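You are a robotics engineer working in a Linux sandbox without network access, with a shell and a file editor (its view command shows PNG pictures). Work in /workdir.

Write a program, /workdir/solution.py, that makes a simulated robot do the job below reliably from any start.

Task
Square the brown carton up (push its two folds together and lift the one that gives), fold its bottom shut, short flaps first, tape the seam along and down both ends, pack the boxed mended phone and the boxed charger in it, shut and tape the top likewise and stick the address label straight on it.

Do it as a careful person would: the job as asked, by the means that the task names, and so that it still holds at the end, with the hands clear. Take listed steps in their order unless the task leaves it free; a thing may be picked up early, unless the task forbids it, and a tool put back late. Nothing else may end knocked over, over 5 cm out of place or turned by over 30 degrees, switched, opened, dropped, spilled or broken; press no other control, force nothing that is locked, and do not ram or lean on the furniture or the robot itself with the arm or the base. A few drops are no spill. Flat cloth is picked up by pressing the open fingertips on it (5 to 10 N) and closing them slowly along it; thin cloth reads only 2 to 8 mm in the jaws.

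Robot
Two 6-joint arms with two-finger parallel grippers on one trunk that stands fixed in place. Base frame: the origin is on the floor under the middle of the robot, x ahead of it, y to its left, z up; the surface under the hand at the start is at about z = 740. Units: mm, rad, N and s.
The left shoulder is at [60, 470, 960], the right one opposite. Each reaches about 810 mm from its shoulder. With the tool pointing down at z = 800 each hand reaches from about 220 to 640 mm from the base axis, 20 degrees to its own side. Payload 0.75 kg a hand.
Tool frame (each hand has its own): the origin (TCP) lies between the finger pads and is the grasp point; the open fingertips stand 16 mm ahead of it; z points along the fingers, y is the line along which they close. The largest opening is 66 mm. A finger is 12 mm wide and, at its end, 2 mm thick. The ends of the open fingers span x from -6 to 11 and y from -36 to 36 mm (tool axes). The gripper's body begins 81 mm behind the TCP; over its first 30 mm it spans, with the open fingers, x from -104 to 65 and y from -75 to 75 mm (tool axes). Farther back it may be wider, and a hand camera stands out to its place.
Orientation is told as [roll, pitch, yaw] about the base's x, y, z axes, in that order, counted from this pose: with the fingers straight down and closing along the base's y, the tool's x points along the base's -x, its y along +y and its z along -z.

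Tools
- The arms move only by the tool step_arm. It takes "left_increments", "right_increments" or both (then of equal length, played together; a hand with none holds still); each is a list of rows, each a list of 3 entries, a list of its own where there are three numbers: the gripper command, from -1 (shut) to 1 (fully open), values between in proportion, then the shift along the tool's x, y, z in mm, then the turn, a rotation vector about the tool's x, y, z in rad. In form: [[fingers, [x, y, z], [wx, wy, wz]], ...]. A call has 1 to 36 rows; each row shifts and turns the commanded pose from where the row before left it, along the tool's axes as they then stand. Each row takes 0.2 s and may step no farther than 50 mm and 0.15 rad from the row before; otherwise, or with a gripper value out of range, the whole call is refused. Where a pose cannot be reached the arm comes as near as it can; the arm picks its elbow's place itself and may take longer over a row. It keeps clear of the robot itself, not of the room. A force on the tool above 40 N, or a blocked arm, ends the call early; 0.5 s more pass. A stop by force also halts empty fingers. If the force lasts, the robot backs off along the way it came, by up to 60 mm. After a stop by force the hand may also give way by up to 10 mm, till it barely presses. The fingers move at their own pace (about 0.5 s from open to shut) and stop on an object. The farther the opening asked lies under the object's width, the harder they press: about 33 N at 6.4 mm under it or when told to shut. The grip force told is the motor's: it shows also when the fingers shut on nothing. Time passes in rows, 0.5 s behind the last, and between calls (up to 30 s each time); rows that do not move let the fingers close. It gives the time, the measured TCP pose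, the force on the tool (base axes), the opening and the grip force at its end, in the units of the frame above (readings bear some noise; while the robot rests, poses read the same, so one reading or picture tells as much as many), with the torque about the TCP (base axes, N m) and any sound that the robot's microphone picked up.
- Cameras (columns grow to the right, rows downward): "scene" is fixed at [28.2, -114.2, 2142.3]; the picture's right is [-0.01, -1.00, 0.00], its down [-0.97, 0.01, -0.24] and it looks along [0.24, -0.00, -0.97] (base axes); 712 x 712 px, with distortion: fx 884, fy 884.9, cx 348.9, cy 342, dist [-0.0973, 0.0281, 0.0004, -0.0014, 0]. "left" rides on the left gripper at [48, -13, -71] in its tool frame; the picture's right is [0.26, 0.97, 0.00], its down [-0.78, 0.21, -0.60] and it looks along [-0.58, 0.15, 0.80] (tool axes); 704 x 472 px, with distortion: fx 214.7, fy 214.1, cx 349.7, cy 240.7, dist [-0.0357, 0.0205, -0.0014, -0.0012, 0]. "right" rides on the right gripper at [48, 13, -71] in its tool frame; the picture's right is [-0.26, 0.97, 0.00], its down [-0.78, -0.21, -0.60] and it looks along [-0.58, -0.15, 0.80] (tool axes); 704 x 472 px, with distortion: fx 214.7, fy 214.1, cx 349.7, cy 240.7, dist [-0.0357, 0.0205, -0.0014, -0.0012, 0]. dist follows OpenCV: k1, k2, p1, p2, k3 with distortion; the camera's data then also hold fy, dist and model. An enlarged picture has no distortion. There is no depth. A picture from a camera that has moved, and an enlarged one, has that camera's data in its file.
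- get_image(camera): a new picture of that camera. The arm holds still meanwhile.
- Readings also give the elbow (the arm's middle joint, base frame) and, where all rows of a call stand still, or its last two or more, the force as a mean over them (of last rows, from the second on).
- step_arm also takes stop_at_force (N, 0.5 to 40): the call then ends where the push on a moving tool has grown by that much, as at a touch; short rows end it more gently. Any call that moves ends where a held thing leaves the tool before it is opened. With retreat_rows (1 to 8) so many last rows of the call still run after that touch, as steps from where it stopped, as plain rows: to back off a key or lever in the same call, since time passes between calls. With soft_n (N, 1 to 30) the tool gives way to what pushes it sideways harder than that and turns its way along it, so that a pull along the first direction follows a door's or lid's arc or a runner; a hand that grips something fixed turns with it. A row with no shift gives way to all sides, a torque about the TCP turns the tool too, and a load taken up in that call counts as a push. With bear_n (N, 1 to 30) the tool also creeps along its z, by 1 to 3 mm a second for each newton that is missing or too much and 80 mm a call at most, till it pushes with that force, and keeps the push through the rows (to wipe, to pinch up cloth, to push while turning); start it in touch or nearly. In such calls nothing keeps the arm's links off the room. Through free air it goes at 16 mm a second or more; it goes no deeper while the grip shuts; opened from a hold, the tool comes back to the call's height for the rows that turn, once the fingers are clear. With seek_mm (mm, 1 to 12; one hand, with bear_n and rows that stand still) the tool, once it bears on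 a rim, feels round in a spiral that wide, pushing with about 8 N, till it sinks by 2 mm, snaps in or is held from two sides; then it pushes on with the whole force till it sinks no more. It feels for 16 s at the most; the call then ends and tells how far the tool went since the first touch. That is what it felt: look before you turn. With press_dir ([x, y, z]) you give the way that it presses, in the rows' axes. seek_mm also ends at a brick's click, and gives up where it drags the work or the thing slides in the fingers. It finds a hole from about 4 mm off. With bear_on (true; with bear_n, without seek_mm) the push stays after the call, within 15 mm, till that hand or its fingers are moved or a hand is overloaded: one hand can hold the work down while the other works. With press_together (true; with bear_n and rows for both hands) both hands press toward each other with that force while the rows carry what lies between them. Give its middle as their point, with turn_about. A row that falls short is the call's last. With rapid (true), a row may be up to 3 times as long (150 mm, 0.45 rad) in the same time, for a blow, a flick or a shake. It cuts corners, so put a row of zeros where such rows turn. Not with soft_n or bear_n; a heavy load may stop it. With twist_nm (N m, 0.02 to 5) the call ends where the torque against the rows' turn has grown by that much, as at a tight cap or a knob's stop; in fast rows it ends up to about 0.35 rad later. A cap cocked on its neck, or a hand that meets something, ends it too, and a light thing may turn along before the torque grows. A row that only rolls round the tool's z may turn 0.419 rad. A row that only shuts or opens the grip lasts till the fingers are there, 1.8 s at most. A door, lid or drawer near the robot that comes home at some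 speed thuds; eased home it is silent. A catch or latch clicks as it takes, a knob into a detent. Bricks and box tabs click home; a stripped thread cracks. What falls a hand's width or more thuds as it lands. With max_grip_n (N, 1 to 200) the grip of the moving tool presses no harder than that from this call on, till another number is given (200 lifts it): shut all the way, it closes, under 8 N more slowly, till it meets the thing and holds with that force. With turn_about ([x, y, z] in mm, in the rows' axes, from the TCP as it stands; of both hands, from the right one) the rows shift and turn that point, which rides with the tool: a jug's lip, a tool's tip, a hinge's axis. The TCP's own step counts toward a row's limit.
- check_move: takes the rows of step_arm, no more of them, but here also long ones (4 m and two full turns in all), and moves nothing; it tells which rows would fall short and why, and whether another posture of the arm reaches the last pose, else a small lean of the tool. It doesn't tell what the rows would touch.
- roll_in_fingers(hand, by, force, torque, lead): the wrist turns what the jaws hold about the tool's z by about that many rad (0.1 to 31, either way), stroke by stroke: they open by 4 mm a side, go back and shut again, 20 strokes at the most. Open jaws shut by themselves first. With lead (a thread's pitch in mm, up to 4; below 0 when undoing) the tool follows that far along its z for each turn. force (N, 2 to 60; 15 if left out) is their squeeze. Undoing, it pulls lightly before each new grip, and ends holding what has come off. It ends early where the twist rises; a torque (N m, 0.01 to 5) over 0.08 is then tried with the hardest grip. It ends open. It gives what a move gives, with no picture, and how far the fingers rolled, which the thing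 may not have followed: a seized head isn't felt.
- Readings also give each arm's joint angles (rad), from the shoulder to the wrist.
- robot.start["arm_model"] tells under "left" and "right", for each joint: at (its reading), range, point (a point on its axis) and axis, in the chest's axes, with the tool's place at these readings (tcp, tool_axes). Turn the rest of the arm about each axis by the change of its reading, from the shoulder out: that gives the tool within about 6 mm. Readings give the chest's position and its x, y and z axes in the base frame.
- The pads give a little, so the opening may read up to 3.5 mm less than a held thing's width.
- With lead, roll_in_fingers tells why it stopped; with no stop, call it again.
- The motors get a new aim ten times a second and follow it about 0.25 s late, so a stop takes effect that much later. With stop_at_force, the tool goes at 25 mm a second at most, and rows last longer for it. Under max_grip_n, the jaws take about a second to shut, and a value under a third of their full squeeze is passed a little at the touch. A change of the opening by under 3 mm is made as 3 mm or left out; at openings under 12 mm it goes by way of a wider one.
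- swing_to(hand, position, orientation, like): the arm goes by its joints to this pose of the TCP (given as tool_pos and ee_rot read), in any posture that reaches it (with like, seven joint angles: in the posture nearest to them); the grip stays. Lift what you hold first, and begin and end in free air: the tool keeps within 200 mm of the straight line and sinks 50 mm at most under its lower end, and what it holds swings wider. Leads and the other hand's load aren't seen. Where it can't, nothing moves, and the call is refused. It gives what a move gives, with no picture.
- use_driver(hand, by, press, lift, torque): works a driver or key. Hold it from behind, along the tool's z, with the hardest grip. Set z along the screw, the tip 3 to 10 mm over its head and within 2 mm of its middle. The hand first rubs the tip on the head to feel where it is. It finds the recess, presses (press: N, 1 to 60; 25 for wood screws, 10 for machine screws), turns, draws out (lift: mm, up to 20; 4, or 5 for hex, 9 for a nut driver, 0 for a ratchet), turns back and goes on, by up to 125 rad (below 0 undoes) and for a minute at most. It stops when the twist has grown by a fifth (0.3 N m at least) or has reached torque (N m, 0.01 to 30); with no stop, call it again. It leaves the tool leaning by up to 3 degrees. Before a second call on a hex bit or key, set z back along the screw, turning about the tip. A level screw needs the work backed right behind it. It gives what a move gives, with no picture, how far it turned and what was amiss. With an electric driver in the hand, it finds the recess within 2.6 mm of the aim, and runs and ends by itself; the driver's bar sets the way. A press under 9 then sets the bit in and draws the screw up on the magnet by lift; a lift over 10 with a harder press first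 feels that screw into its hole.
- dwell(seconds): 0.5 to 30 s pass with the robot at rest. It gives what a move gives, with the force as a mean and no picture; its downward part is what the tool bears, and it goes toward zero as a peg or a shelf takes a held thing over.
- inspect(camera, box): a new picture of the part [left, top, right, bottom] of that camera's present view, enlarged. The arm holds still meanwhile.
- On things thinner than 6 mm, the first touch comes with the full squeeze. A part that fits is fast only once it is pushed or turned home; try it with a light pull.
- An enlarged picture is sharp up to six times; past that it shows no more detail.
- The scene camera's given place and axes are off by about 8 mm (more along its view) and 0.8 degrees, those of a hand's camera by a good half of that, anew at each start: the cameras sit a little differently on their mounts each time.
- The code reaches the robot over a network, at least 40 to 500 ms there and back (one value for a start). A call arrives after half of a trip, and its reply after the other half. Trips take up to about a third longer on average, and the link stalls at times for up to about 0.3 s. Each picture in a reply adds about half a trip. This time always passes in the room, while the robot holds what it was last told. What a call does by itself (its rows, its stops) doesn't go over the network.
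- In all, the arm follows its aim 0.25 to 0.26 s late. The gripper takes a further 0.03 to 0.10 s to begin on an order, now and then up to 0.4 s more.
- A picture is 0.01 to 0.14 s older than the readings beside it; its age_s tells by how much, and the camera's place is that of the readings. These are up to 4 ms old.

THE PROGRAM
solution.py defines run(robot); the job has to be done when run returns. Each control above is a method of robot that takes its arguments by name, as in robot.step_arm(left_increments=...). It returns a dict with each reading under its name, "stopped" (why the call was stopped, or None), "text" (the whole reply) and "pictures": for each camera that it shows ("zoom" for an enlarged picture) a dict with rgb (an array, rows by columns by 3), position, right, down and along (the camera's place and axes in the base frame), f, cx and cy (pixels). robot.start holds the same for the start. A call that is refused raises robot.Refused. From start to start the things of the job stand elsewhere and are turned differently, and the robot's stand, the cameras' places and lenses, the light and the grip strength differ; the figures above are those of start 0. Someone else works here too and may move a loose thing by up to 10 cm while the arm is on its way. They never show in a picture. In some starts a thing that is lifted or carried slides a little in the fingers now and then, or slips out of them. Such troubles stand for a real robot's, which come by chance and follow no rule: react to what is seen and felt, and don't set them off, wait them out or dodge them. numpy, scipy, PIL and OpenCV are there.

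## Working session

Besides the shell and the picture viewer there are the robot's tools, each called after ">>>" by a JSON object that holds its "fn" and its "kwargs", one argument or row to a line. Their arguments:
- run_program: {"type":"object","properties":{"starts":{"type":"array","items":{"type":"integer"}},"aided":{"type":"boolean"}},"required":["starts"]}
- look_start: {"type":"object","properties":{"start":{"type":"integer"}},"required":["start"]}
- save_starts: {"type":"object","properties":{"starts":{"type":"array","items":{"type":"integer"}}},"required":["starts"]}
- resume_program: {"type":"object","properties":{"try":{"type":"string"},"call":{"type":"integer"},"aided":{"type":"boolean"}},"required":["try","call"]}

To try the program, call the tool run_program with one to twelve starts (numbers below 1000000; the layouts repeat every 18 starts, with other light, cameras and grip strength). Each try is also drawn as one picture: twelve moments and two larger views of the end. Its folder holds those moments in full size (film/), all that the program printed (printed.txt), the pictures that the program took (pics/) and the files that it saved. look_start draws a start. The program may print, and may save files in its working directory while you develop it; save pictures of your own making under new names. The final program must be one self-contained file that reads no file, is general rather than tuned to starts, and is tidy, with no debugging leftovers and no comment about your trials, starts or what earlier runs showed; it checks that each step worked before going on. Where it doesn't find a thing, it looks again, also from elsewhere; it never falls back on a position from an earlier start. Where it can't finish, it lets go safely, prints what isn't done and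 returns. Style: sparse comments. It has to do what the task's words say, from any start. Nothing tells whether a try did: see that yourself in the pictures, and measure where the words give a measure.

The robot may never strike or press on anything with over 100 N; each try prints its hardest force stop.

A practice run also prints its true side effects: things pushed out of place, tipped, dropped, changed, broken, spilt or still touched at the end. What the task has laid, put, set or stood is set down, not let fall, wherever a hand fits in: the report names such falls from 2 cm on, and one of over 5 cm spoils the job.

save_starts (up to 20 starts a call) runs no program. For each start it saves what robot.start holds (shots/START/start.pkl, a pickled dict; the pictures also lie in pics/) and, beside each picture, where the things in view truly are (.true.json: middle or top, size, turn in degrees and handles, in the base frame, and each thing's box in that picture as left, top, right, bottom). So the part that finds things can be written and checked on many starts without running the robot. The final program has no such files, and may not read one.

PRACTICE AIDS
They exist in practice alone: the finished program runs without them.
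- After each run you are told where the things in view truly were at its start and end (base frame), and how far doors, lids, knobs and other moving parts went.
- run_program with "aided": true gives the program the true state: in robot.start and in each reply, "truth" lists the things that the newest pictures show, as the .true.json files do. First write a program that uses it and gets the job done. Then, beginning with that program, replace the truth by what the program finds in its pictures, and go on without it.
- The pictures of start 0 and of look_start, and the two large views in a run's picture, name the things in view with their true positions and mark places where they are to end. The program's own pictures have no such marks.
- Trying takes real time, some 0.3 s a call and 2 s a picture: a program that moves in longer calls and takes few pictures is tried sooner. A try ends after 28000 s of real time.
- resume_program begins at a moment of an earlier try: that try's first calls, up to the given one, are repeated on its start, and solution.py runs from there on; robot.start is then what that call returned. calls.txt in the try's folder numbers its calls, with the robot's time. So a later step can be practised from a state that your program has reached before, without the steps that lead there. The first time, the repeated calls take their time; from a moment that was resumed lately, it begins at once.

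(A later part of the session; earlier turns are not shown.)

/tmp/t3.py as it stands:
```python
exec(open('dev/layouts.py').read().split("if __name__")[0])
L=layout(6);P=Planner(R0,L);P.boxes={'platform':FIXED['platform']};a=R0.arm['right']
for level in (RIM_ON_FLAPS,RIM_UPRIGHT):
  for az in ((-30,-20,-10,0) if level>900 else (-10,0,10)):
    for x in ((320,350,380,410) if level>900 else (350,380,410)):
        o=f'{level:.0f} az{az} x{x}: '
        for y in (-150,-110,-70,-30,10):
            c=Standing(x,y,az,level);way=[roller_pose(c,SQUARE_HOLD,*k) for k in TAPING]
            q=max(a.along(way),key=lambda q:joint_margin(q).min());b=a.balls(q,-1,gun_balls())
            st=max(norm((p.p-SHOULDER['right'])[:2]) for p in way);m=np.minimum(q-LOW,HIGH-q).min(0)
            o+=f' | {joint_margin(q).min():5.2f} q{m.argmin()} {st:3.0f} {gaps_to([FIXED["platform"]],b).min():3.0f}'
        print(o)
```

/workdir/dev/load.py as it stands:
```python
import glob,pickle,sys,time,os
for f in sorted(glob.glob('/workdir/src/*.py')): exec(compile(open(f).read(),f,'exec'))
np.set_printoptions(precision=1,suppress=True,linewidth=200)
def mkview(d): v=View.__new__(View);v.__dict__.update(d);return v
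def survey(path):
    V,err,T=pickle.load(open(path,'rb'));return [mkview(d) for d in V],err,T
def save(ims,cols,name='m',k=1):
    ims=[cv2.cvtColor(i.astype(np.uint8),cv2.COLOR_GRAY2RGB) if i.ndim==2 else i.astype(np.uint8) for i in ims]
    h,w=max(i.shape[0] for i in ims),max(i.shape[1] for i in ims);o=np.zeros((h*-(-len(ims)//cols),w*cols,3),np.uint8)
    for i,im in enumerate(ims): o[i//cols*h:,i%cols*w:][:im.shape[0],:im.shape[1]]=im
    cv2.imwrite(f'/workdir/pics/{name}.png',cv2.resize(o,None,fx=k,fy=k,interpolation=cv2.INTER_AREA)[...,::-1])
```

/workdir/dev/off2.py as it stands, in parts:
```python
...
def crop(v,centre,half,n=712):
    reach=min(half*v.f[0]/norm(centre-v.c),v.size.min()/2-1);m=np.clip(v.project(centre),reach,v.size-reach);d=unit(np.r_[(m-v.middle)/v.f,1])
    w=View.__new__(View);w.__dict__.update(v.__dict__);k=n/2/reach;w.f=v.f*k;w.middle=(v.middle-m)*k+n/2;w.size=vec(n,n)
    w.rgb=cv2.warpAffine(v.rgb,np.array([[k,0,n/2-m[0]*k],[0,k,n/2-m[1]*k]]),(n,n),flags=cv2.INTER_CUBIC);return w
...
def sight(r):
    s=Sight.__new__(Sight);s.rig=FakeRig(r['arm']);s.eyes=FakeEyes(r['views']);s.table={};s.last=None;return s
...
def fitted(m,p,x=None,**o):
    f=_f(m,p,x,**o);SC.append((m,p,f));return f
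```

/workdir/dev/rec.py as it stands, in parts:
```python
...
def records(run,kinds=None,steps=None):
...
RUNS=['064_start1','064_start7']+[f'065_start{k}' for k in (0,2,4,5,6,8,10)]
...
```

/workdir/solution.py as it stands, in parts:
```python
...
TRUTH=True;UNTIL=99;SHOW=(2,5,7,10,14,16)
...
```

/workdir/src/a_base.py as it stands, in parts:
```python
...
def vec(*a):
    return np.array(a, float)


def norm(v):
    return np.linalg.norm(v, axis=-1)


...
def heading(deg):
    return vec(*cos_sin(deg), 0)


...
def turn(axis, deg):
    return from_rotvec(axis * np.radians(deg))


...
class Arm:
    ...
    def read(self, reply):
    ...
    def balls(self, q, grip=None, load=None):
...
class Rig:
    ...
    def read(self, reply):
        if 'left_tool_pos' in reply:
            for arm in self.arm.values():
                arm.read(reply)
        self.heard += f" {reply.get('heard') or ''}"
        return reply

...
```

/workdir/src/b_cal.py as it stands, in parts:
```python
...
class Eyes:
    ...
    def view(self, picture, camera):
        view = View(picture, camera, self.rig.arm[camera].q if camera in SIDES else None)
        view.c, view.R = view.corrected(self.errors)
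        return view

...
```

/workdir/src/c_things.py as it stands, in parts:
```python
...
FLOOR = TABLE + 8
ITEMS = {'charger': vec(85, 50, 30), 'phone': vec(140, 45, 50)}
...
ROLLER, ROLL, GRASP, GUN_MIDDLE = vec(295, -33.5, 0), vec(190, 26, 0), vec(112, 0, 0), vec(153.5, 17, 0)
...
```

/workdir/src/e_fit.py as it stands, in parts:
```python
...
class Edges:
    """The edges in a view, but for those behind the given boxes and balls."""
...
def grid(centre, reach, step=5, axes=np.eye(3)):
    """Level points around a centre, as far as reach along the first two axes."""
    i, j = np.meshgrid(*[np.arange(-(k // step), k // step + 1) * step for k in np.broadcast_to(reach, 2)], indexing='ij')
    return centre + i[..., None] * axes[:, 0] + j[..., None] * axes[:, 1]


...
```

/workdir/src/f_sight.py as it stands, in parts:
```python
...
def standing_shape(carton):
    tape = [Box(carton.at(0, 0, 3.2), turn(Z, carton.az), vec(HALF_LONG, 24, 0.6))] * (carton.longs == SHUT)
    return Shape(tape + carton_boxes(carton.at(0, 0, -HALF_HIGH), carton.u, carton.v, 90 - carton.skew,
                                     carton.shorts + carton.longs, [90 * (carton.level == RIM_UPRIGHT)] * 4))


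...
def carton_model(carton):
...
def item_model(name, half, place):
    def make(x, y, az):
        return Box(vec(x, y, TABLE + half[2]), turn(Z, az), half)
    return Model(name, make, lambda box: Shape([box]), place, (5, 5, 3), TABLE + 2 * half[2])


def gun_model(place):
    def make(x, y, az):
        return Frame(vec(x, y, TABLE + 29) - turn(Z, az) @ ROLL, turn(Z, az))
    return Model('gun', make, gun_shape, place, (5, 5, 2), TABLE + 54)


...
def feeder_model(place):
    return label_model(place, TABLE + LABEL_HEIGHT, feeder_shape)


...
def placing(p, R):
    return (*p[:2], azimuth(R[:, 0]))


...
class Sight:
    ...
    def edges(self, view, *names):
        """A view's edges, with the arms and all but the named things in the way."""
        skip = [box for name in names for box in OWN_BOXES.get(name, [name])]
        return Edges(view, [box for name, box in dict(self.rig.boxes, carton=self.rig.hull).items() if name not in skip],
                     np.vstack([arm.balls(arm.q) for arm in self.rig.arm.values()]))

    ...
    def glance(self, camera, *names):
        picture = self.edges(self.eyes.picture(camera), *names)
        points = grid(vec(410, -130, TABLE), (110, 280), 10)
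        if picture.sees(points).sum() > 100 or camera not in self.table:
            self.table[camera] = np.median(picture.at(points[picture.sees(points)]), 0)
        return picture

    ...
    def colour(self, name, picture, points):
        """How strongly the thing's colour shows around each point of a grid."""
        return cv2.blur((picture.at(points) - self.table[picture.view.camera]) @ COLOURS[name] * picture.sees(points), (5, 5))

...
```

```bash
cd /workdir && cat dev/harness.py; cat dev/off2.py; cat dev/t3.py
```

```text
# ---- practice harness
import pickle,base64,time,traceback
LOG=open('log.txt','w') if not globals().get('OFFLINE') else open('/tmp/log.txt','w')
T={};NOW={};SHOTS=[];N=[0]
def log(*a): print(N[0],*a,file=LOG,flush=True)
def fm(v): return '['+' '.join(f'{x:.0f}' for x in np.ravel(v))+']'
def fc(c):
    if isinstance(c,Lying): return f'L({c.x:.0f},{c.y:.0f},{c.az:.0f}) th{c.angle:.1f}'
    if isinstance(c,Standing): return f'S({c.x:.0f},{c.y:.0f},{c.az:.0f}) z{c.level:.0f} s{fm(c.shorts)} l{fm(c.longs)} k{c.skew:.1f}'
    return str(c)
def absorb(r):
    if r.get('truth'):
        NOW.clear()
        for t in r['truth']: NOW[t['name'].replace('brown carton ','')]=t
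        T.update(NOW)
_call=Rig.call
def call(self,name,**k):
    try: r=_call(self,name,**k)
    except Failed as e: N[0]+=REFUSED_COUNTS;log(name,'REFUSED',e);raise
    N[0]+=1;absorb(r)
    if name in('step_arm','dwell'):
        sides=[s for s in SIDES if s+'_increments' in k or name=='dwell'];self.pending=(name,sides,len(k.get(sides[0]+'_increments',[])),r.get('heard'),r['stopped'],r.get('clock'))
        if r['stopped'] or name=='dwell' or 'max_grip_n' in k: flush(self)
    elif r.get('stopped') or r.get('heard'): log(name,r.get('stopped'),r.get('heard'))
    return r
REFUSED_COUNTS=1
def flush(rig):
    p=rig.__dict__.pop('pending',None)
    if p: log(p[0][:4],p[2],f't{p[5]:.0f}',' '.join(f'{s[0]}{fm(a.p)} e{fm(a.lag())} F{fm(a.force)} Ty{a.torque[1]:.2f} g{a.gap:.1f}' for s in p[1] for a in [rig.arm[s]]),p[3] or '',p[4] or '')
_play=Rig.play
def play(self,paths,**o):
    for side in paths:
        if self.arm[side].command is None: self.swing(side,self.arm[side].q)
    size=4 if any(self.arm[s].weight>3 for s in paths) else 36
    self.rows(*next(iter(paths.items())))
    for i in range(0,min(map(len,paths.values())),size): _play(self,{s:p[i:i+size] for s,p in paths.items()},**o);flush(self)
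Rig.call,Rig.play=call,play
_view=Eyes.view
def view(self,picture,camera):
    v=_view(self,picture,camera);v.n=N[0];SHOTS.append(v);return v
Eyes.view=view
def true_carton(guess):
    t=T['brown carton'];P=lambda k:vec(*NOW[k]['pivot'])
    th=next((a+b*NOW[k]['now'] for k,a,b in(('left wall',0,1),('right wall',0,1),('back wall',180,-1)) if k in NOW),None)
    if th is None: th=T['left wall']['now']
    if t['tilt']<20 and t['centre'][2]<760: return Lying(*t['centre'][:2],t['yaw'],th)
    if abs(t['tilt']-90)>12: raise Failed(f'carton tumbled {t}')
    c=vec(*t['centre']);e='bottom' if c[2]>830 else 'top';w=heading(t['yaw']);n=across(w);n=n*np.sign(n@(vec(*T['inside']['top'])-c))
    cs,sn=cos_sin(th);m=c+n*76.8*sn+w*75*cs;az=guess.az+wrap(t['yaw']-guess.az,180);u,v=heading(az),heading(az+90)
    longs,shorts=list(getattr(guess,'longs',(0,0))),list(getattr(guess,'shorts',(0,0)))
    for k,d,axis,out in(('front',-n,v,longs),('back',n,v,longs),('left',-w,u,shorts),('right',w,u,shorts)):
        if f'{k} {e} flap' in NOW: out[int(d@axis>0)]=NOW[f'{k} {e} flap']['now']
    return Standing(*m[:2],az,RIM_ON_FLAPS if e=='bottom' else RIM_UPRIGHT,tuple(shorts),tuple(longs),(90-th)*np.sign((w@u)*(n@v)))
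NAMES={'charger':'boxed charger','phone':'boxed mended phone'}
def true_item(name):
    t=T[NAMES[name]];half=ITEMS[name]/2
    if t['tilt']>45: half=half[[0,2,1]]
    return Box(vec(*t['centre']),turn(Z,t['yaw']),half)
def true_gun():
    t=T['red tape gun'];Q=turn(Z,t['yaw']);return Frame(vec(*t['centre'])-Q@GUN_MIDDLE,Q)
def true_label():
    t=T['address label'];return Frame(vec(*t['centre']),turn(Z,wrap(t['yaw']+90,180)))
LEAF={0:(647,-265,-84),1:(662,-332,-97),2:(640,-92,-89),3:(777,-137,-90),4:(673,-162,-90),5:(605,-293,-91),11:(697,-210,-90),12:(660,-280,-89),13:(580,-105,-90),15:(712,-155,-93)}
class Free:
    def __init__(s,front,caddy): s.front,s.caddy=front,caddy
    def __call__(s,p): return p[:,0].min()>s.front-5 and gaps_to([s.caddy],p*vec(1,1,0,1)+vec(0,0,760,0))[0]>5
class TrueSight:
    def __init__(s,rig): s.rig,s.eyes=rig,Eyes(rig);absorb(rig.robot.start)
    def shots(s,centre,half,*hands):
        seen={};s.eyes.zoom(centre,half);seen.update(NOW)
        for h in hands: s.eyes.picture(h);seen.update(NOW)
        NOW.update(seen)
    def survey(s):
        s.eyes.calibrate();s.eyes.picture('scene');gun=true_gun();g=gun.p+gun.R@GUN_MIDDLE;label=true_label();t=T['leaflet']
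        x,y,_=vec(*t['centre'])-heading(t['yaw']+90)*96;R=turn(Z,t['yaw']+90)@turn(Y,36);c=T['brown carton']
        return Layout(Lying(*c['centre'][:2],c['yaw'],2),{k:true_item(k) for k in ITEMS},gun,label,
            dict(feeder=feeder_box(label),leaflet=Box(vec(x,y,TABLE)+R[:,2]*164+R[:,0]*20,R,vec(24,212,166))),g[0]-190,Free(g[0]-190,flat_box(g[0]-3,g[1]+911,0,270,225,790)))
    def carton(s,guess): s.shots(guess.hull().centre,260);return true_carton(guess)
    def still_there(s,c): s.shots(c.hull().centre,260,*SIDES);t=true_carton(c);return t.off(c)<8
    def item(s,name,guess): s.shots(guess.centre,170);return true_item(name)
    def item_still_there(s,name,b): s.shots(b.centre,170,'left');return norm(true_item(name).centre-b.centre)<6
    def held_item(s,name,held,half):
        a=s.rig.arm['left'];s.eyes.picture('left');t=T[NAMES[name]];p=a.R.T@(vec(*t['centre'])-a.p);log('held',name,fm(p-held.p),t['yaw'],t['tilt'])
        return Frame(p,held.R) if norm(p-held.p)>6 else held
    def inside(s,name,c):
        s.shots(c.at(0),170);t=T[NAMES[name]];d=vec(*t['centre'])-c.at(0);print('  ',name,'at',fm([d@c.u,d@c.v,t['centre'][2]]),t['yaw'],t['tilt']);return abs(d@c.u)<110 and abs(d@c.v)<75
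    def gun(s,c): s.shots(c,230);return true_gun()
    def gun_still_there(s,gun): s.shots(gun.p+gun.R@GUN_MIDDLE,230,'right');return norm(true_gun().p-gun.p)<6
    def held_gun(s,held):
        a=s.rig.arm['right'];s.eyes.picture('right');t=T['red tape gun'];c,h=(a.R.T@(vec(*p)-a.p) for p in(t['centre'],t['handles'][0]));d=DOWN@(c-h)
        G=DOWN@turn(Y,-np.degrees(np.arctan2(d[2],d[0])))@turn(Z,np.degrees(np.arctan2(d[1],np.hypot(d[0],d[2])))-10.3)
        log('gun in hand',fm(c-G@GUN_MIDDLE-SQUARE_HOLD.p),fm(np.degrees(rotvec(DOWN@G))));return Frame(c-G@GUN_MIDDLE,G)
    def taped(s,c): s.shots(c.at(0),170);return min(c.longs)>85
    def label(s,box): s.shots(box.centre,150);return true_label()
    def label_still_there(s,l): s.shots(l.p,150,'left');return norm(true_label().p-l.p)<6
    def held_label(s,pose): s.shots(pose.p,170,'left')
    def labelled(s,c):
        s.shots(c.at(0),170);t=T['address label'];d=vec(*t['centre'])-c.at(0);print('   label',fm([d@c.u,d@c.v,d[2]]),'skew',round(wrap(t['yaw']+90-c.az,180),1),t['tilt'],t['foot_top_z']);return True
def plain(x):
    if hasattr(x,'_fields'): return (type(x).__name__,[plain(k) for k in x],'nt')
    if isinstance(x,dict): return {k:plain(v) for k,v in x.items()}
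    if isinstance(x,(tuple,list)): return type(x)(plain(k) for k in x)
    if type(x).__name__ in('Job','Rig','Arm','Planner','Eyes','View','Free','Sight','TrueSight','Recorded'): return (type(x).__name__,id(x),'ref')
    return x
def freeze(root,skip=('robot','rgb','swept','cache')):
    objs={}
    def walk(x):
        if isinstance(x,dict): [walk(v) for v in x.values()]
        elif isinstance(x,(tuple,list)): [walk(v) for v in x]
        elif isinstance(plain(x),tuple) and id(x) not in objs:
            d={k:v for k,v in x.__dict__.items() if k not in skip};objs[id(x)]=plain(d);walk(d)
    walk(root);return plain(root),objs
def thaw(frozen):
    root,objs=frozen;made={}
    def up(x):
        if isinstance(x,tuple) and len(x)==3 and isinstance(x[2],str) and x[2]=='nt': return globals()[x[0]](*[up(k) for k in x[1]])
        if isinstance(x,tuple) and len(x)==3 and isinstance(x[2],str) and x[2]=='ref':
            if x[1] not in made: c=globals()[x[0]];made[x[1]]=o=c.__new__(c);o.__dict__.update(up(objs[x[1]]))
            return made[x[1]]
        if isinstance(x,dict): return {k:up(v) for k,v in x.items()}
        if isinstance(x,(tuple,list)): return type(x)(up(k) for k in x)
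        return x
    return up(root)
RECORD=[]
class Recorded:
    def __init__(s,inner): s.inner=inner
    def __getattr__(s,k):
        if k=='inner' or k.startswith('__'): raise AttributeError(k)
        f=getattr(s.inner,k)
        if not callable(f): return f
        def g(*a):
            SHOTS.clear();r=None;t0=time.process_time()
            try: r=f(*a);return r
            finally:
                log('SEE',k,fc(r) if k=='carton' else r if isinstance(r,(bool,np.bool_)) else '',f'{time.process_time()-t0:.1f}s')
                RECORD.append(freeze(dict(kind=k,args=a,result=r,views=list(SHOTS),arm=s.inner.rig.arm,truth=dict(NOW),step=STEP[0])))
        return g
STEP=[0]
def run(robot):
    global Sight
    if TRUTH: Sight=TrueSight
    first=0
    if RESUME:
        import zlib
        first,N[0],known,st=pickle.loads(zlib.decompress(base64.b64decode(RESUME)));job=thaw(st);T.update(known);job.rig.robot=robot;job.rig.boxes=job.planner.boxes;job.planner.swept=[]
        job.sight=job.sight.inner
        if type(job.sight) is not Sight: s=Sight.__new__(Sight);s.__dict__.update(job.sight.__dict__);job.sight=s
    else: job=Job(robot)
    job.sight=Recorded(job.sight);steps=job.steps();t0=time.process_time();line=[]
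    try:
        for k in range(first,min(len(steps),UNTIL)):
            STEP[0]=k
            if k: pickle.dump((k,N[0],T,freeze(job)),open(f'mark_{k}.pkl','wb'))
            log('==== STEP',k,steps[k][0])
            def step():
                try: steps[k][1]()
                except Failed as e: log('FAILED',e,'<'.join(f'{f.name}:{f.lineno}' for f in traceback.extract_tb(e.__traceback__)[::-1]));print(f'  @{N[0]} step {k}',end=' ');raise
            job.attempt(step);log('DONE',fc(job.carton))
            if k in SHOW: print(k,fc(job.carton))
        else:
            if UNTIL<len(steps): pickle.dump((UNTIL,N[0],T,freeze(job)),open(f'mark_{UNTIL}.pkl','wb'))
    except Failed: print('NOT DONE from',k,steps[k][0])
    finally: pickle.dump(RECORD,open('record.pkl','wb'));print('calls',N[0],'cpu',round(time.process_time()-t0))
exec(open('rec.py').read())
def crop(v,centre,half,n=712):
    reach=min(half*v.f[0]/norm(centre-v.c),v.size.min()/2-1);m=np.clip(v.project(centre),reach,v.size-reach);d=unit(np.r_[(m-v.middle)/v.f,1])
    w=View.__new__(View);w.__dict__.update(v.__dict__);k=n/2/reach;w.f=v.f*k;w.middle=(v.middle-m)*k+n/2;w.size=vec(n,n)
    w.rgb=cv2.warpAffine(v.rgb,np.array([[k,0,n/2-m[0]*k],[0,k,n/2-m[1]*k]]),(n,n),flags=cv2.INTER_CUBIC);return w
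class FakeEyes:
    def __init__(s,views): s.views=views;s.n=0
    def calibrate(s): pass
    def picture(s,camera):
        c=[v for v in s.views if v.camera==camera]
        return min(c,key=lambda v:v.f[0]) if camera=='scene' else c[-1]
    def zoom(s,centre,half,whole=None):
        s.n+=1;c=[v for v in s.views if v.camera=='scene' and v.inside(v.project(centre+vec((1,1,0),(1,-1,0),(-1,1,0),(-1,-1,0))*half*.55)).all()]
        v=max(c,key=lambda v:v.f[0]) if c else s.picture('scene');return crop(v,centre,half)
class FakeRig:
    def __init__(s,arm): s.arm,s.boxes,s.hull=arm,{'platform':PLATFORM},TABLE_TOP
    def park(s,*a): pass
    def enter(s,*a): print('  [elsewhere]',end='');raise Failed()
def sight(r):
    s=Sight.__new__(Sight);s.rig=FakeRig(r['arm']);s.eyes=FakeEyes(r['views']);s.table={};s.last=None;return s
SC=[]
_f=fitted
def fitted(m,p,x=None,**o):
    f=_f(m,p,x,**o);SC.append((m,p,f));return f
exec(open('off2.py').read())
names='hend hw hz R1 R2 hubz bossz bossR rollerz'.split()
G=vec(128,11,16,54.4,37.5,24,29,14.5,25)
def gshape(gun,hend,hw,hz,R1,R2,hubz,bossz,bossR,rollerz):
    def rim(c,z,r,n,a=0,b=360):
        P=gun.p+np.array([c+Z*z+heading(k)*r for k in np.linspace(a,b,n+1)])@gun.R.T;return np.stack([P[:-1],P[1:]],1)
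    return Shape([],np.vstack([rectangle(gun.p+gun.R@vec(hend/2,0,hz),gun.R[:,0]*hend/2,gun.R[:,1]*hw),rim(ROLL,24,R1,12,175,365),rim(ROLL,hubz,R2,10,175,365),rim(ROLL,bossz,bossR,5,175,365),rim(ROLLER,rollerz,12.3,4,-100,100)]))
D=[]
for run in RUNS:
    for r in records(run,['held_gun'])[0:3:2]: D.append((r,Edges(r['views'][0])))
def seen(r,x,g):
    a=r['arm']['right'];R=from_rotvec(np.radians(x[3:6]));return gshape(Frame(a.p+a.R@(R@SQUARE_HOLD.p+x[:3]),a.R@R@SQUARE_HOLD.R),*g)
def par(h): R=h.R@SQUARE_HOLD.R.T;return np.r_[h.p-R@SQUARE_HOLD.p,np.degrees(rotvec(R))]
X0=[par(r['result'])*vec(1,0,0,0,0,0)+vec(0,0,3,0,0,0) for r,_ in D];X=list(X0)
for it in range(4):
    gs=[];sc=[]
    for i,(r,p) in enumerate(D):
        f=refine([p],lambda *x:seen(r,vec(*x),G),X[i],(3,2,4,1,3,1),rounds=((14,3),(8,2),(5,1.2)),length=7,guess=X0[i]);X[i]=f.x;sc.append(f.score)
        f=refine([p],lambda *x:seen(r,vec(*x[:6]),x[6:]),[*f.x,*G],(1,1,1,.5,1,.5,2,.01,2,.5,.8,1.5,2,.5,2),rounds=((8,2),(6,1.3),(5,1)),length=7);gs.append(f.x[6:])
    G=G+1.3*(np.mean(gs,0)-G);print(dict(zip(names,G.round(1).tolist())),round(np.mean(sc),2),np.mean(np.array(X)-X0,0),np.std(np.array(X)-X0,0))
save([draw(p,seen(r,x,G),length=7)[170:,250:500] for (r,p),x in list(zip(D,X))[::5]],4,k=1.7)
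```

```bash
cd /workdir/dev && cat rec.py sub.py && ls . ../runs | tr '\n' ' '
```

```text
exec(open('/workdir/dev/load.py').read())
OFFLINE=True;_k=(Rig.call,Rig.play,Eyes.view,run)
exec(open('/workdir/dev/harness.py').read())
Rig.call,Rig.play,Eyes.view,run=_k
def records(run,kinds=None,steps=None):
    d=glob.glob(f'/workdir/runs/{run}')[0];out=[]
    import json
    files=[(int(os.path.basename(f).split('_')[0]),f[:-4]+'png',json.load(open(f))) for f in glob.glob(d+'/pics/*.json') if 'true' not in f];files.sort(key=lambda k:k[0]);last=[0]
    def find(v):
        c=[(n,f) for n,f,j in files if n>last[0] and norm(vec(*j['position'])-v.told[0])<.06 and abs(j['f']-v.f[0])<.06 and abs(j['cx']-.5-v.middle[0])<.06 and abs(j['cy']-.5-v.middle[1])<.06]
        last[0]=c[0][0];return c[0][1]
    for i,f in enumerate(pickle.load(open(d+'/record.pkl','rb'))):
        r=thaw(f);r['i']=i;r['run']=os.path.basename(d)
        for v in r['views']: v.path=find(v)
        if kinds and f[0]['kind'] not in kinds or steps is not None and f[0]['step'] not in steps: continue
        for v in r['views']: v.rgb=cv2.imread(v.path)[...,::-1].copy()
        out.append(r)
    return out
RUNS=['064_start1','064_start7']+[f'065_start{k}' for k in (0,2,4,5,6,8,10)]
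def draw(pic,shape,k=1,col=(0,255,255),im=None,length=12):
    if im is None: im=cv2.resize(pic.view.rgb,None,fx=k,fy=k,interpolation=cv2.INTER_CUBIC)
    i,t=pic.pieces(shape,length)
    for p in pic.view.project(on_lines(segments(shape),i,t[:,2:7:4])): cv2.line(im,*[tuple(((q+.5)*k*16-8).astype(int)) for q in p],col,1,cv2.LINE_AA,4)
    return im
def model(c):
    if isinstance(c,Lying): return lying_shape,list(c),(6,6,2,4)
    return (lambda *x:standing_shape(c.level,*x)),[c.x,c.y,c.az,c.skew,*c.shorts,*c.longs],(6,6,2,2,6,6,6,6)
import glob
def sub(a,b,all=False):
    hits=[f for f in glob.glob('/workdir/src/*.py')+['/workdir/dev/harness.py'] if a in open(f).read()]
    assert len(hits)==1 or all and hits,(hits,a)
    for f in hits:
        s=open(f).read();assert all or s.count(a)==1,(s.count(a),a);open(f,'w').write(s.replace(a,b))
.: cal.py design.py e1.py e10.py e11.py e12.py e13.py e14.py e15.py e16.py e17.py e18.py e19.py e2.py e3.py e4.py e5.py e6.py e7.py e8.py e9.py fake.py fake2.py fit1.py fit2.py fit3.py fit4.py fit5.py geo.py geo2.py h.py harness.py known.py lay.py layouts.py lib0.py lib1.py load.py off.py off2.py plan.py rec.py s1.py s2.py s3.py s4.py s5.py s6.py s7.py s8.py sub.py survey.py t1.py t2.py t3.py t4.py t5.py t_cal.py t_cal2.py tapelog.py x1.py x2.py  ../runs: 002_start3 003_start3 004_start3 004_start9 005_start0 006_start10 006_start8 007_start10 007_start8 008_start10 008_start15 008_start17 009_start17 010_start17 011_start17 012_start17 013_start17 014_start17 015_start17 016_start17 017_start17 018_start17 019_start17 020_start17 021_start17 022_start17 023_start17 024_start17 025_start17 026_start17 027_start17 028_start17 029_start17 030_start17 031_start17 032_start17 033_start17 034_start17 035_start17 036_start17 037_start17 038_start17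 039_start17 040_start17 041_start17 042_start17 043_start17 044_start17 045_start17 046_start17 047_start17 048_start17 049_start17 050_start17 051_start17 052_start17 053_start17 054_start17 055_start17 056_start17 057_start17 058_start17 059_start17 060_start17 061_start0 061_start1 061_start2 061_start3 061_start4 061_start5 062_start1 062_start7 063_start1 063_start7 064_start1 064_start7 065_start0 065_start10 065_start2 065_start3 065_start4 065_start5 065_start6 065_start8 066_start5 067_start8 068_start8 069_start8 070_start5 071_start5 072_start5 073_start5 074_start5 
```

```bash
cd /workdir/dev && cat > t6.py <<'E'
exec(open('off2.py').read())
rnd=np.random.default_rng(1)
def mod(r):
    a=r['args'];k=r['kind']
    if k=='still_there': return carton_model(a[0])
    if k=='item_still_there': return item_model(a[0],a[1].half,placing(*a[1][:2]))
    if k=='gun_still_there': return gun_model(placing(a[0].p+a[0].R@ROLL,a[0].R))
    return feeder_model(placing(*a[0]))
for run in RUNS[1:6:2]:
    for r in records(run,['still_there','item_still_there','gun_still_there','label_still_there']):
        m=mod(r);s=sight(r);P=[s.edges(v,m.name,'carton' if 0 else m.name) for v in r['views']]
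        P[0]=s.edges(crop(r['views'][0],vec(*m.x[:2],m.level),250),m.name)
        out=[]
        for p in P:
            f=fitted(m,[p]);bad=[]
            for _ in range(6):
                d=heading(rnd.uniform(0,360))*rnd.uniform(25,100);x=vec(*m.x);x[:2]+=d[:2]
                g=fitted(m,[p],x);bad.append(g.score if norm(g.x[:2]-x[:2])<12 else 0)
            out.append(f'{p.view.camera[0]} {f.score:.2f}/{f.count:3d} d{norm(f.x[:2]-m.x[:2]):4.1f} bad{max(bad):.2f}')
        print(run[-6:],r['step'],m.name[:6].ljust(6),' | '.join(out))
E
time python3 t6.py
```

```text
start7 1 phone  s 0.04/ 31 d 1.5 bad0.18 | l 0.17/ 25 d 4.3 bad0.38
start7 1 phone  s 0.65/ 32 d 3.2 bad0.22 | l 0.77/ 25 d 3.5 bad0.36
start7 1 charge s 0.53/ 17 d 4.6 bad0.17 | l 0.68/ 27 d 4.0 bad0.34
start7 1 carton s 0.82/194 d 3.0 bad0.44 | l 0.69/ 53 d 1.9 bad0.52 | r 0.64/ 48 d 4.3 bad0.26
start7 2 carton s 0.79/216 d 3.0 bad0.42 | l 0.79/ 76 d 1.4 bad0.35 | r 0.70/ 55 d 3.2 bad0.26
start7 3 carton s 0.75/254 d 3.5 bad0.41 | l 0.50/ 37 d 5.9 bad0.34 | r 0.64/ 40 d 5.6 bad0.35
start7 4 carton s 0.72/243 d 4.2 bad0.36 | l 0.64/ 75 d 1.3 bad0.29 | r 0.73/ 95 d 3.8 bad0.25
start7 5 carton s 0.71/112 d 4.3 bad0.30 | l 0.00/  0 d 0.0 bad0.00 | r 0.64/121 d 1.8 bad0.42
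start7 6 carton s 0.71/249 d 3.9 bad0.36 | l 0.51/ 68 d 0.4 bad0.39 | r 0.72/113 d 4.7 bad0.66
start7 7 gun    s 0.68/ 77 d 5.6 bad0.24 | r 0.50/ 74 d 7.7 bad0.17
start7 7 carton s 0.71/176 d 3.6 bad0.23 | l 0.55/118 d 5.1 bad0.38 | r 0.52/ 93 d 5.1 bad0.32
start7 7 gun    s 0.67/ 79 d 6.1 bad0.24 | r 0.55/ 72 d 8.2 bad0.22
start7 7 carton s 0.54/184 d 3.9 bad0.21 | l 0.45/126 d 8.7 bad0.39 | r 0.47/108 d 6.1 bad0.39
start7 8 carton s 0.62/273 d 3.4 bad0.18 | l 0.45/163 d15.4 bad0.36 | r 0.43/167 d11.5 bad0.28
start7 9 carton s 0.74/165 d 4.4 bad0.21 | l 0.61/119 d 1.0 bad0.32 | r 0.62/157 d 2.9 bad0.33
start7 10 carton s 0.73/273 d 3.7 bad0.38 | l 0.59/175 d 2.7 bad0.33 | r 0.00/  0 d 0.0 bad0.00
start7 11 charge s 0.61/ 35 d 4.2 bad0.24 | l 0.67/ 27 d 3.3 bad0.34
start7 12 phone  s 0.71/ 34 d 3.2 bad0.24 | l 0.73/ 25 d 3.4 bad0.45
start7 13 carton s 0.68/284 d 3.8 bad0.45 | l 0.54/ 87 d 4.4 bad0.33 | r 0.65/113 d 8.2 bad0.26
start7 14 carton s 0.68/269 d 2.9 bad0.38 | l 0.64/178 d 3.4 bad0.35 | r 0.00/  0 d 0.0 bad0.00
start7 15 carton s 0.70/308 d 3.2 bad0.37 | l 0.36/ 42 d 1.5 bad0.43 | r 0.55/ 84 d 3.9 bad0.17
start7 16 gun    s 0.67/ 79 d 5.8 bad0.18 | r 0.51/ 74 d 7.9 bad0.15
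start7 16 carton s 0.74/185 d 3.6 bad0.54 | l 0.50/115 d 3.4 bad0.26 | r 0.28/ 47 d 3.6 bad0.19
start7 17 label  s 0.82/ 58 d 4.5 bad0.57 | l 0.56/ 44 d 8.8 bad0.34
start7 17 carton s 0.60/224 d 3.2 bad0.22 | l 0.51/140 d 2.5 bad0.35 | r 0.00/  0 d 0.0 bad0.00
start2 1 phone  s 0.65/ 21 d 2.5 bad0.62 | l 0.50/ 23 d 4.2 bad0.39
start2 1 charge s 0.37/  8 d 2.4 bad0.20 | l 0.66/ 31 d 2.8 bad0.33
start2 1 carton s 0.76/194 d 3.2 bad0.24 | l 0.68/ 42 d 2.8 bad0.57 | r 0.63/ 44 d 3.7 bad0.33
start2 2 carton s 0.73/215 d 2.7 bad0.16 | l 0.63/ 48 d 3.3 bad0.27 | r 0.68/ 47 d 3.7 bad0.23
start2 3 carton s 0.71/256 d 1.8 bad0.37 | l 0.57/ 35 d 5.4 bad0.40 | r 0.65/ 42 d 1.9 bad0.31
start2 4 carton s 0.73/252 d 2.4 bad0.39 | l 0.67/ 68 d 3.2 bad0.42 | r 0.70/ 88 d 6.2 bad0.28
start2 5 carton s 0.65/194 d 1.5 bad0.33 | l 0.00/  0 d 0.0 bad0.00 | r 0.75/120 d 3.6 bad0.44
start2 6 carton s 0.68/278 d 0.8 bad0.27 | l 0.77/ 62 d 1.5 bad0.47 | r 0.81/ 74 d 5.5 bad0.14
start2 7 gun    s 0.61/115 d 2.3 bad0.26 | r 0.60/ 69 d 2.5 bad0.29
start2 7 carton s 0.66/143 d 0.9 bad0.26 | l 0.73/131 d 3.3 bad0.33 | r 0.00/  0 d 0.0 bad0.34
start2 8 carton s 0.55/315 d 1.0 bad0.31 | l 0.48/158 d 4.5 bad0.36 | r 0.50/175 d 4.4 bad0.27
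start2 8 carton s 0.58/281 d 1.1 bad0.19 | l 0.40/146 d 4.4 bad0.32 | r 0.49/159 d 4.1 bad0.34
start2 9 carton s 0.67/169 d 2.1 bad0.21 | l 0.63/ 93 d 2.2 bad0.32 | r 0.69/133 d 4.5 bad0.35
start2 10 carton s 0.63/273 d 1.0 bad0.36 | l 0.67/129 d 1.4 bad0.40 | r 0.00/  0 d 0.0 bad0.00
start2 11 charge s 0.55/ 14 d 2.5 bad0.22 | l 0.75/ 27 d 2.4 bad0.26
start2 12 phone  s 0.61/ 23 d 3.5 bad0.25 | l 0.55/ 23 d 4.4 bad0.36
start2 13 carton s 0.60/310 d 2.0 bad0.26 | l 0.66/ 78 d 3.7 bad0.29 | r 0.70/ 99 d 1.6 bad0.19
start2 14 carton s 0.63/285 d 1.5 bad0.37 | l 0.61/146 d 2.6 bad0.43 | r 0.00/  0 d 0.0 bad0.00
start2 15 carton s 0.64/370 d 1.7 bad0.22 | l 0.72/ 46 d 3.9 bad0.53 | r 0.78/ 56 d 5.6 bad0.44
start2 16 gun    s 0.58/115 d 2.4 bad0.25 | r 0.60/ 71 d 2.8 bad0.33
start2 16 carton s 0.72/139 d 1.8 bad0.43 | l 0.72/120 d 2.9 bad0.55 | r 0.00/  0 d 0.0 bad0.31
start2 17 label  s 0.66/ 56 d 2.5 bad0.30 | l 0.61/ 42 d 5.0 bad0.40
start2 17 carton s 0.57/183 d 1.5 bad0.36 | l 0.54/109 d 2.9 bad0.37 | r 0.00/  0 d 0.0 bad0.00
start5 1 charge s 0.62/ 22 d 3.8 bad0.21 | l 0.74/ 29 d 3.9 bad0.45
start5 1 carton s 0.77/177 d 3.4 bad0.42 | l 0.68/ 45 d 4.3 bad0.45 | r 0.69/ 32 d 5.2 bad0.21
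start5 2 carton s 0.75/211 d 3.8 bad0.18 | l 0.74/ 70 d 4.8 bad0.38 | r 0.71/ 37 d 3.9 bad0.40
start5 3 carton s 0.59/251 d 3.4 bad0.42 | l 0.50/ 43 d 1.0 bad0.18 | r 0.59/ 39 d 1.7 bad0.39
start5 4 carton s 0.68/319 d 4.9 bad0.30 | l 0.73/ 84 d 6.1 bad0.33 | r 0.69/ 81 d 3.4 bad0.32
start5 5 carton s 0.69/177 d 4.4 bad0.31 | l 0.00/  0 d 0.0 bad0.00 | r 0.75/117 d 3.6 bad0.28
start5 6 carton s 0.65/317 d 3.2 bad0.23 | l 0.71/ 80 d 3.8 bad0.40 | r 0.77/ 72 d 1.8 bad0.45
start5 7 gun    s 0.64/103 d 1.8 bad0.28 | r 0.56/ 81 d 2.0 bad0.27
start5 7 carton s 0.71/151 d 5.2 bad0.36 | l 0.57/126 d 3.8 bad0.38 | r 0.41/ 35 d 3.8 bad0.34
start5 8 carton s 0.55/314 d 4.0 bad0.25 | l 0.44/156 d 2.8 bad0.25 | r 0.44/155 d 3.8 bad0.35
start5 9 carton s 0.74/185 d 4.8 bad0.37 | l 0.66/131 d 3.0 bad0.27 | r 0.65/121 d 2.4 bad0.22
start5 10 carton s 0.69/278 d 4.4 bad0.28 | l 0.67/148 d 5.1 bad0.37 | r 0.00/  0 d 0.0 bad0.00
start5 11 charge s 0.58/ 31 d 6.3 bad0.26 | l 0.74/ 28 d 5.5 bad0.22
start5 12 phone  s 0.56/ 37 d 5.8 bad0.26 | l 0.71/ 28 d 4.9 bad0.61
start5 13 carton s 0.65/274 d 4.1 bad0.39 | l 0.71/ 98 d 6.7 bad0.18 | r 0.62/ 93 d 8.0 bad0.23
start5 14 carton s 0.67/190 d 4.4 bad0.43 | l 0.49/234 d 6.6 bad0.35 | r 0.00/  0 d 0.0 bad0.00
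start5 15 carton s 0.60/326 d 3.4 bad0.40 | l 0.55/ 49 d 7.8 bad0.71 | r 0.77/ 53 d 1.9 bad0.54
start5 16 gun    s 0.65/103 d 1.1 bad0.24 | r 0.56/ 81 d 1.5 bad0.19
start5 16 carton s 0.73/141 d 3.4 bad0.17 | l 0.59/130 d 2.0 bad0.49 | r 0.00/  0 d 0.0 bad0.00
start5 17 label  s 0.65/ 56 d 5.4 bad0.35 | l 0.59/ 42 d11.7 bad0.35
start5 17 carton s 0.63/198 d 4.1 bad0.46 | l 0.53/156 d 4.0 bad0.51 | r 0.00/  0 d 0.0 bad0.00
real	1m13.084s
user	1m23.147s
sys	0m0.780s
```

```bash
cd /workdir/dev && cat > t7.py <<'E'
exec(open('off2.py').read())
ims=[]
for run in RUNS:
    R=records(run,['survey','inside'])
    s0=sight(R[0]);s0.glance('scene')
    for r in R[1:]:
        name,c=r['args'];s=sight(r);s.table=s0.table
        p=Edges(r['views'][0],standing_shape(c).boxes,np.vstack([a.balls(a.q) for a in r['arm'].values()]))
        o=[]
        for n in ITEMS:
            pts=grid(vec(c.x,c.y,FLOOR+ITEMS[n][2]),(105,70),5,turn(Z,c.az));col=s.colour(n,p,pts)
            o.append(f'{n} area {(col>1).sum()*25/ITEMS[n][:2].prod():.2f} max {col.max():.1f}')
        print(run,name,o)
        if name=='phone': ims.append(r['views'][0].rgb[100:-100,100:-100])
save(ims,5,k=.6)
E
python3 t7.py
```

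```text
064_start1 charger ['charger area 1.09 max 2.6', 'phone area 0.00 max 0.2']
064_start1 phone ['charger area 1.07 max 2.6', 'phone area 1.13 max 3.0']
064_start7 charger ['charger area 0.99 max 2.3', 'phone area 0.00 max 0.2']
064_start7 phone ['charger area 0.98 max 2.3', 'phone area 1.20 max 2.9']
065_start0 charger ['charger area 0.85 max 1.8', 'phone area 0.00 max 0.2']
065_start0 phone ['charger area 0.78 max 1.7', 'phone area 0.92 max 2.2']
065_start2 charger ['charger area 0.25 max 1.4', 'phone area 0.00 max 0.4']
065_start2 phone ['charger area 0.11 max 1.3', 'phone area 1.27 max 2.3']
065_start4 charger ['charger area 0.00 max 1.0', 'phone area 0.00 max 0.2']
065_start4 phone ['charger area 0.00 max 0.9', 'phone area 0.47 max 1.3']
065_start5 charger ['charger area 0.81 max 2.1', 'phone area 0.00 max 0.2']
065_start5 phone ['charger area 0.82 max 2.0', 'phone area 0.98 max 2.8']
065_start6 charger ['charger area 0.83 max 1.9', 'phone area 0.00 max 0.2']
065_start6 phone ['charger area 0.68 max 1.8', 'phone area 0.83 max 1.9']
065_start8 charger ['charger area 0.89 max 2.1', 'phone area 0.00 max -0.2']
065_start8 phone ['charger area 0.84 max 2.0', 'phone area 0.92 max 2.4']
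065_start10 charger ['charger area 0.80 max 1.9', 'phone area 0.00 max -0.2']
065_start10 phone ['charger area 0.69 max 1.9', 'phone area 0.65 max 2.1']
```

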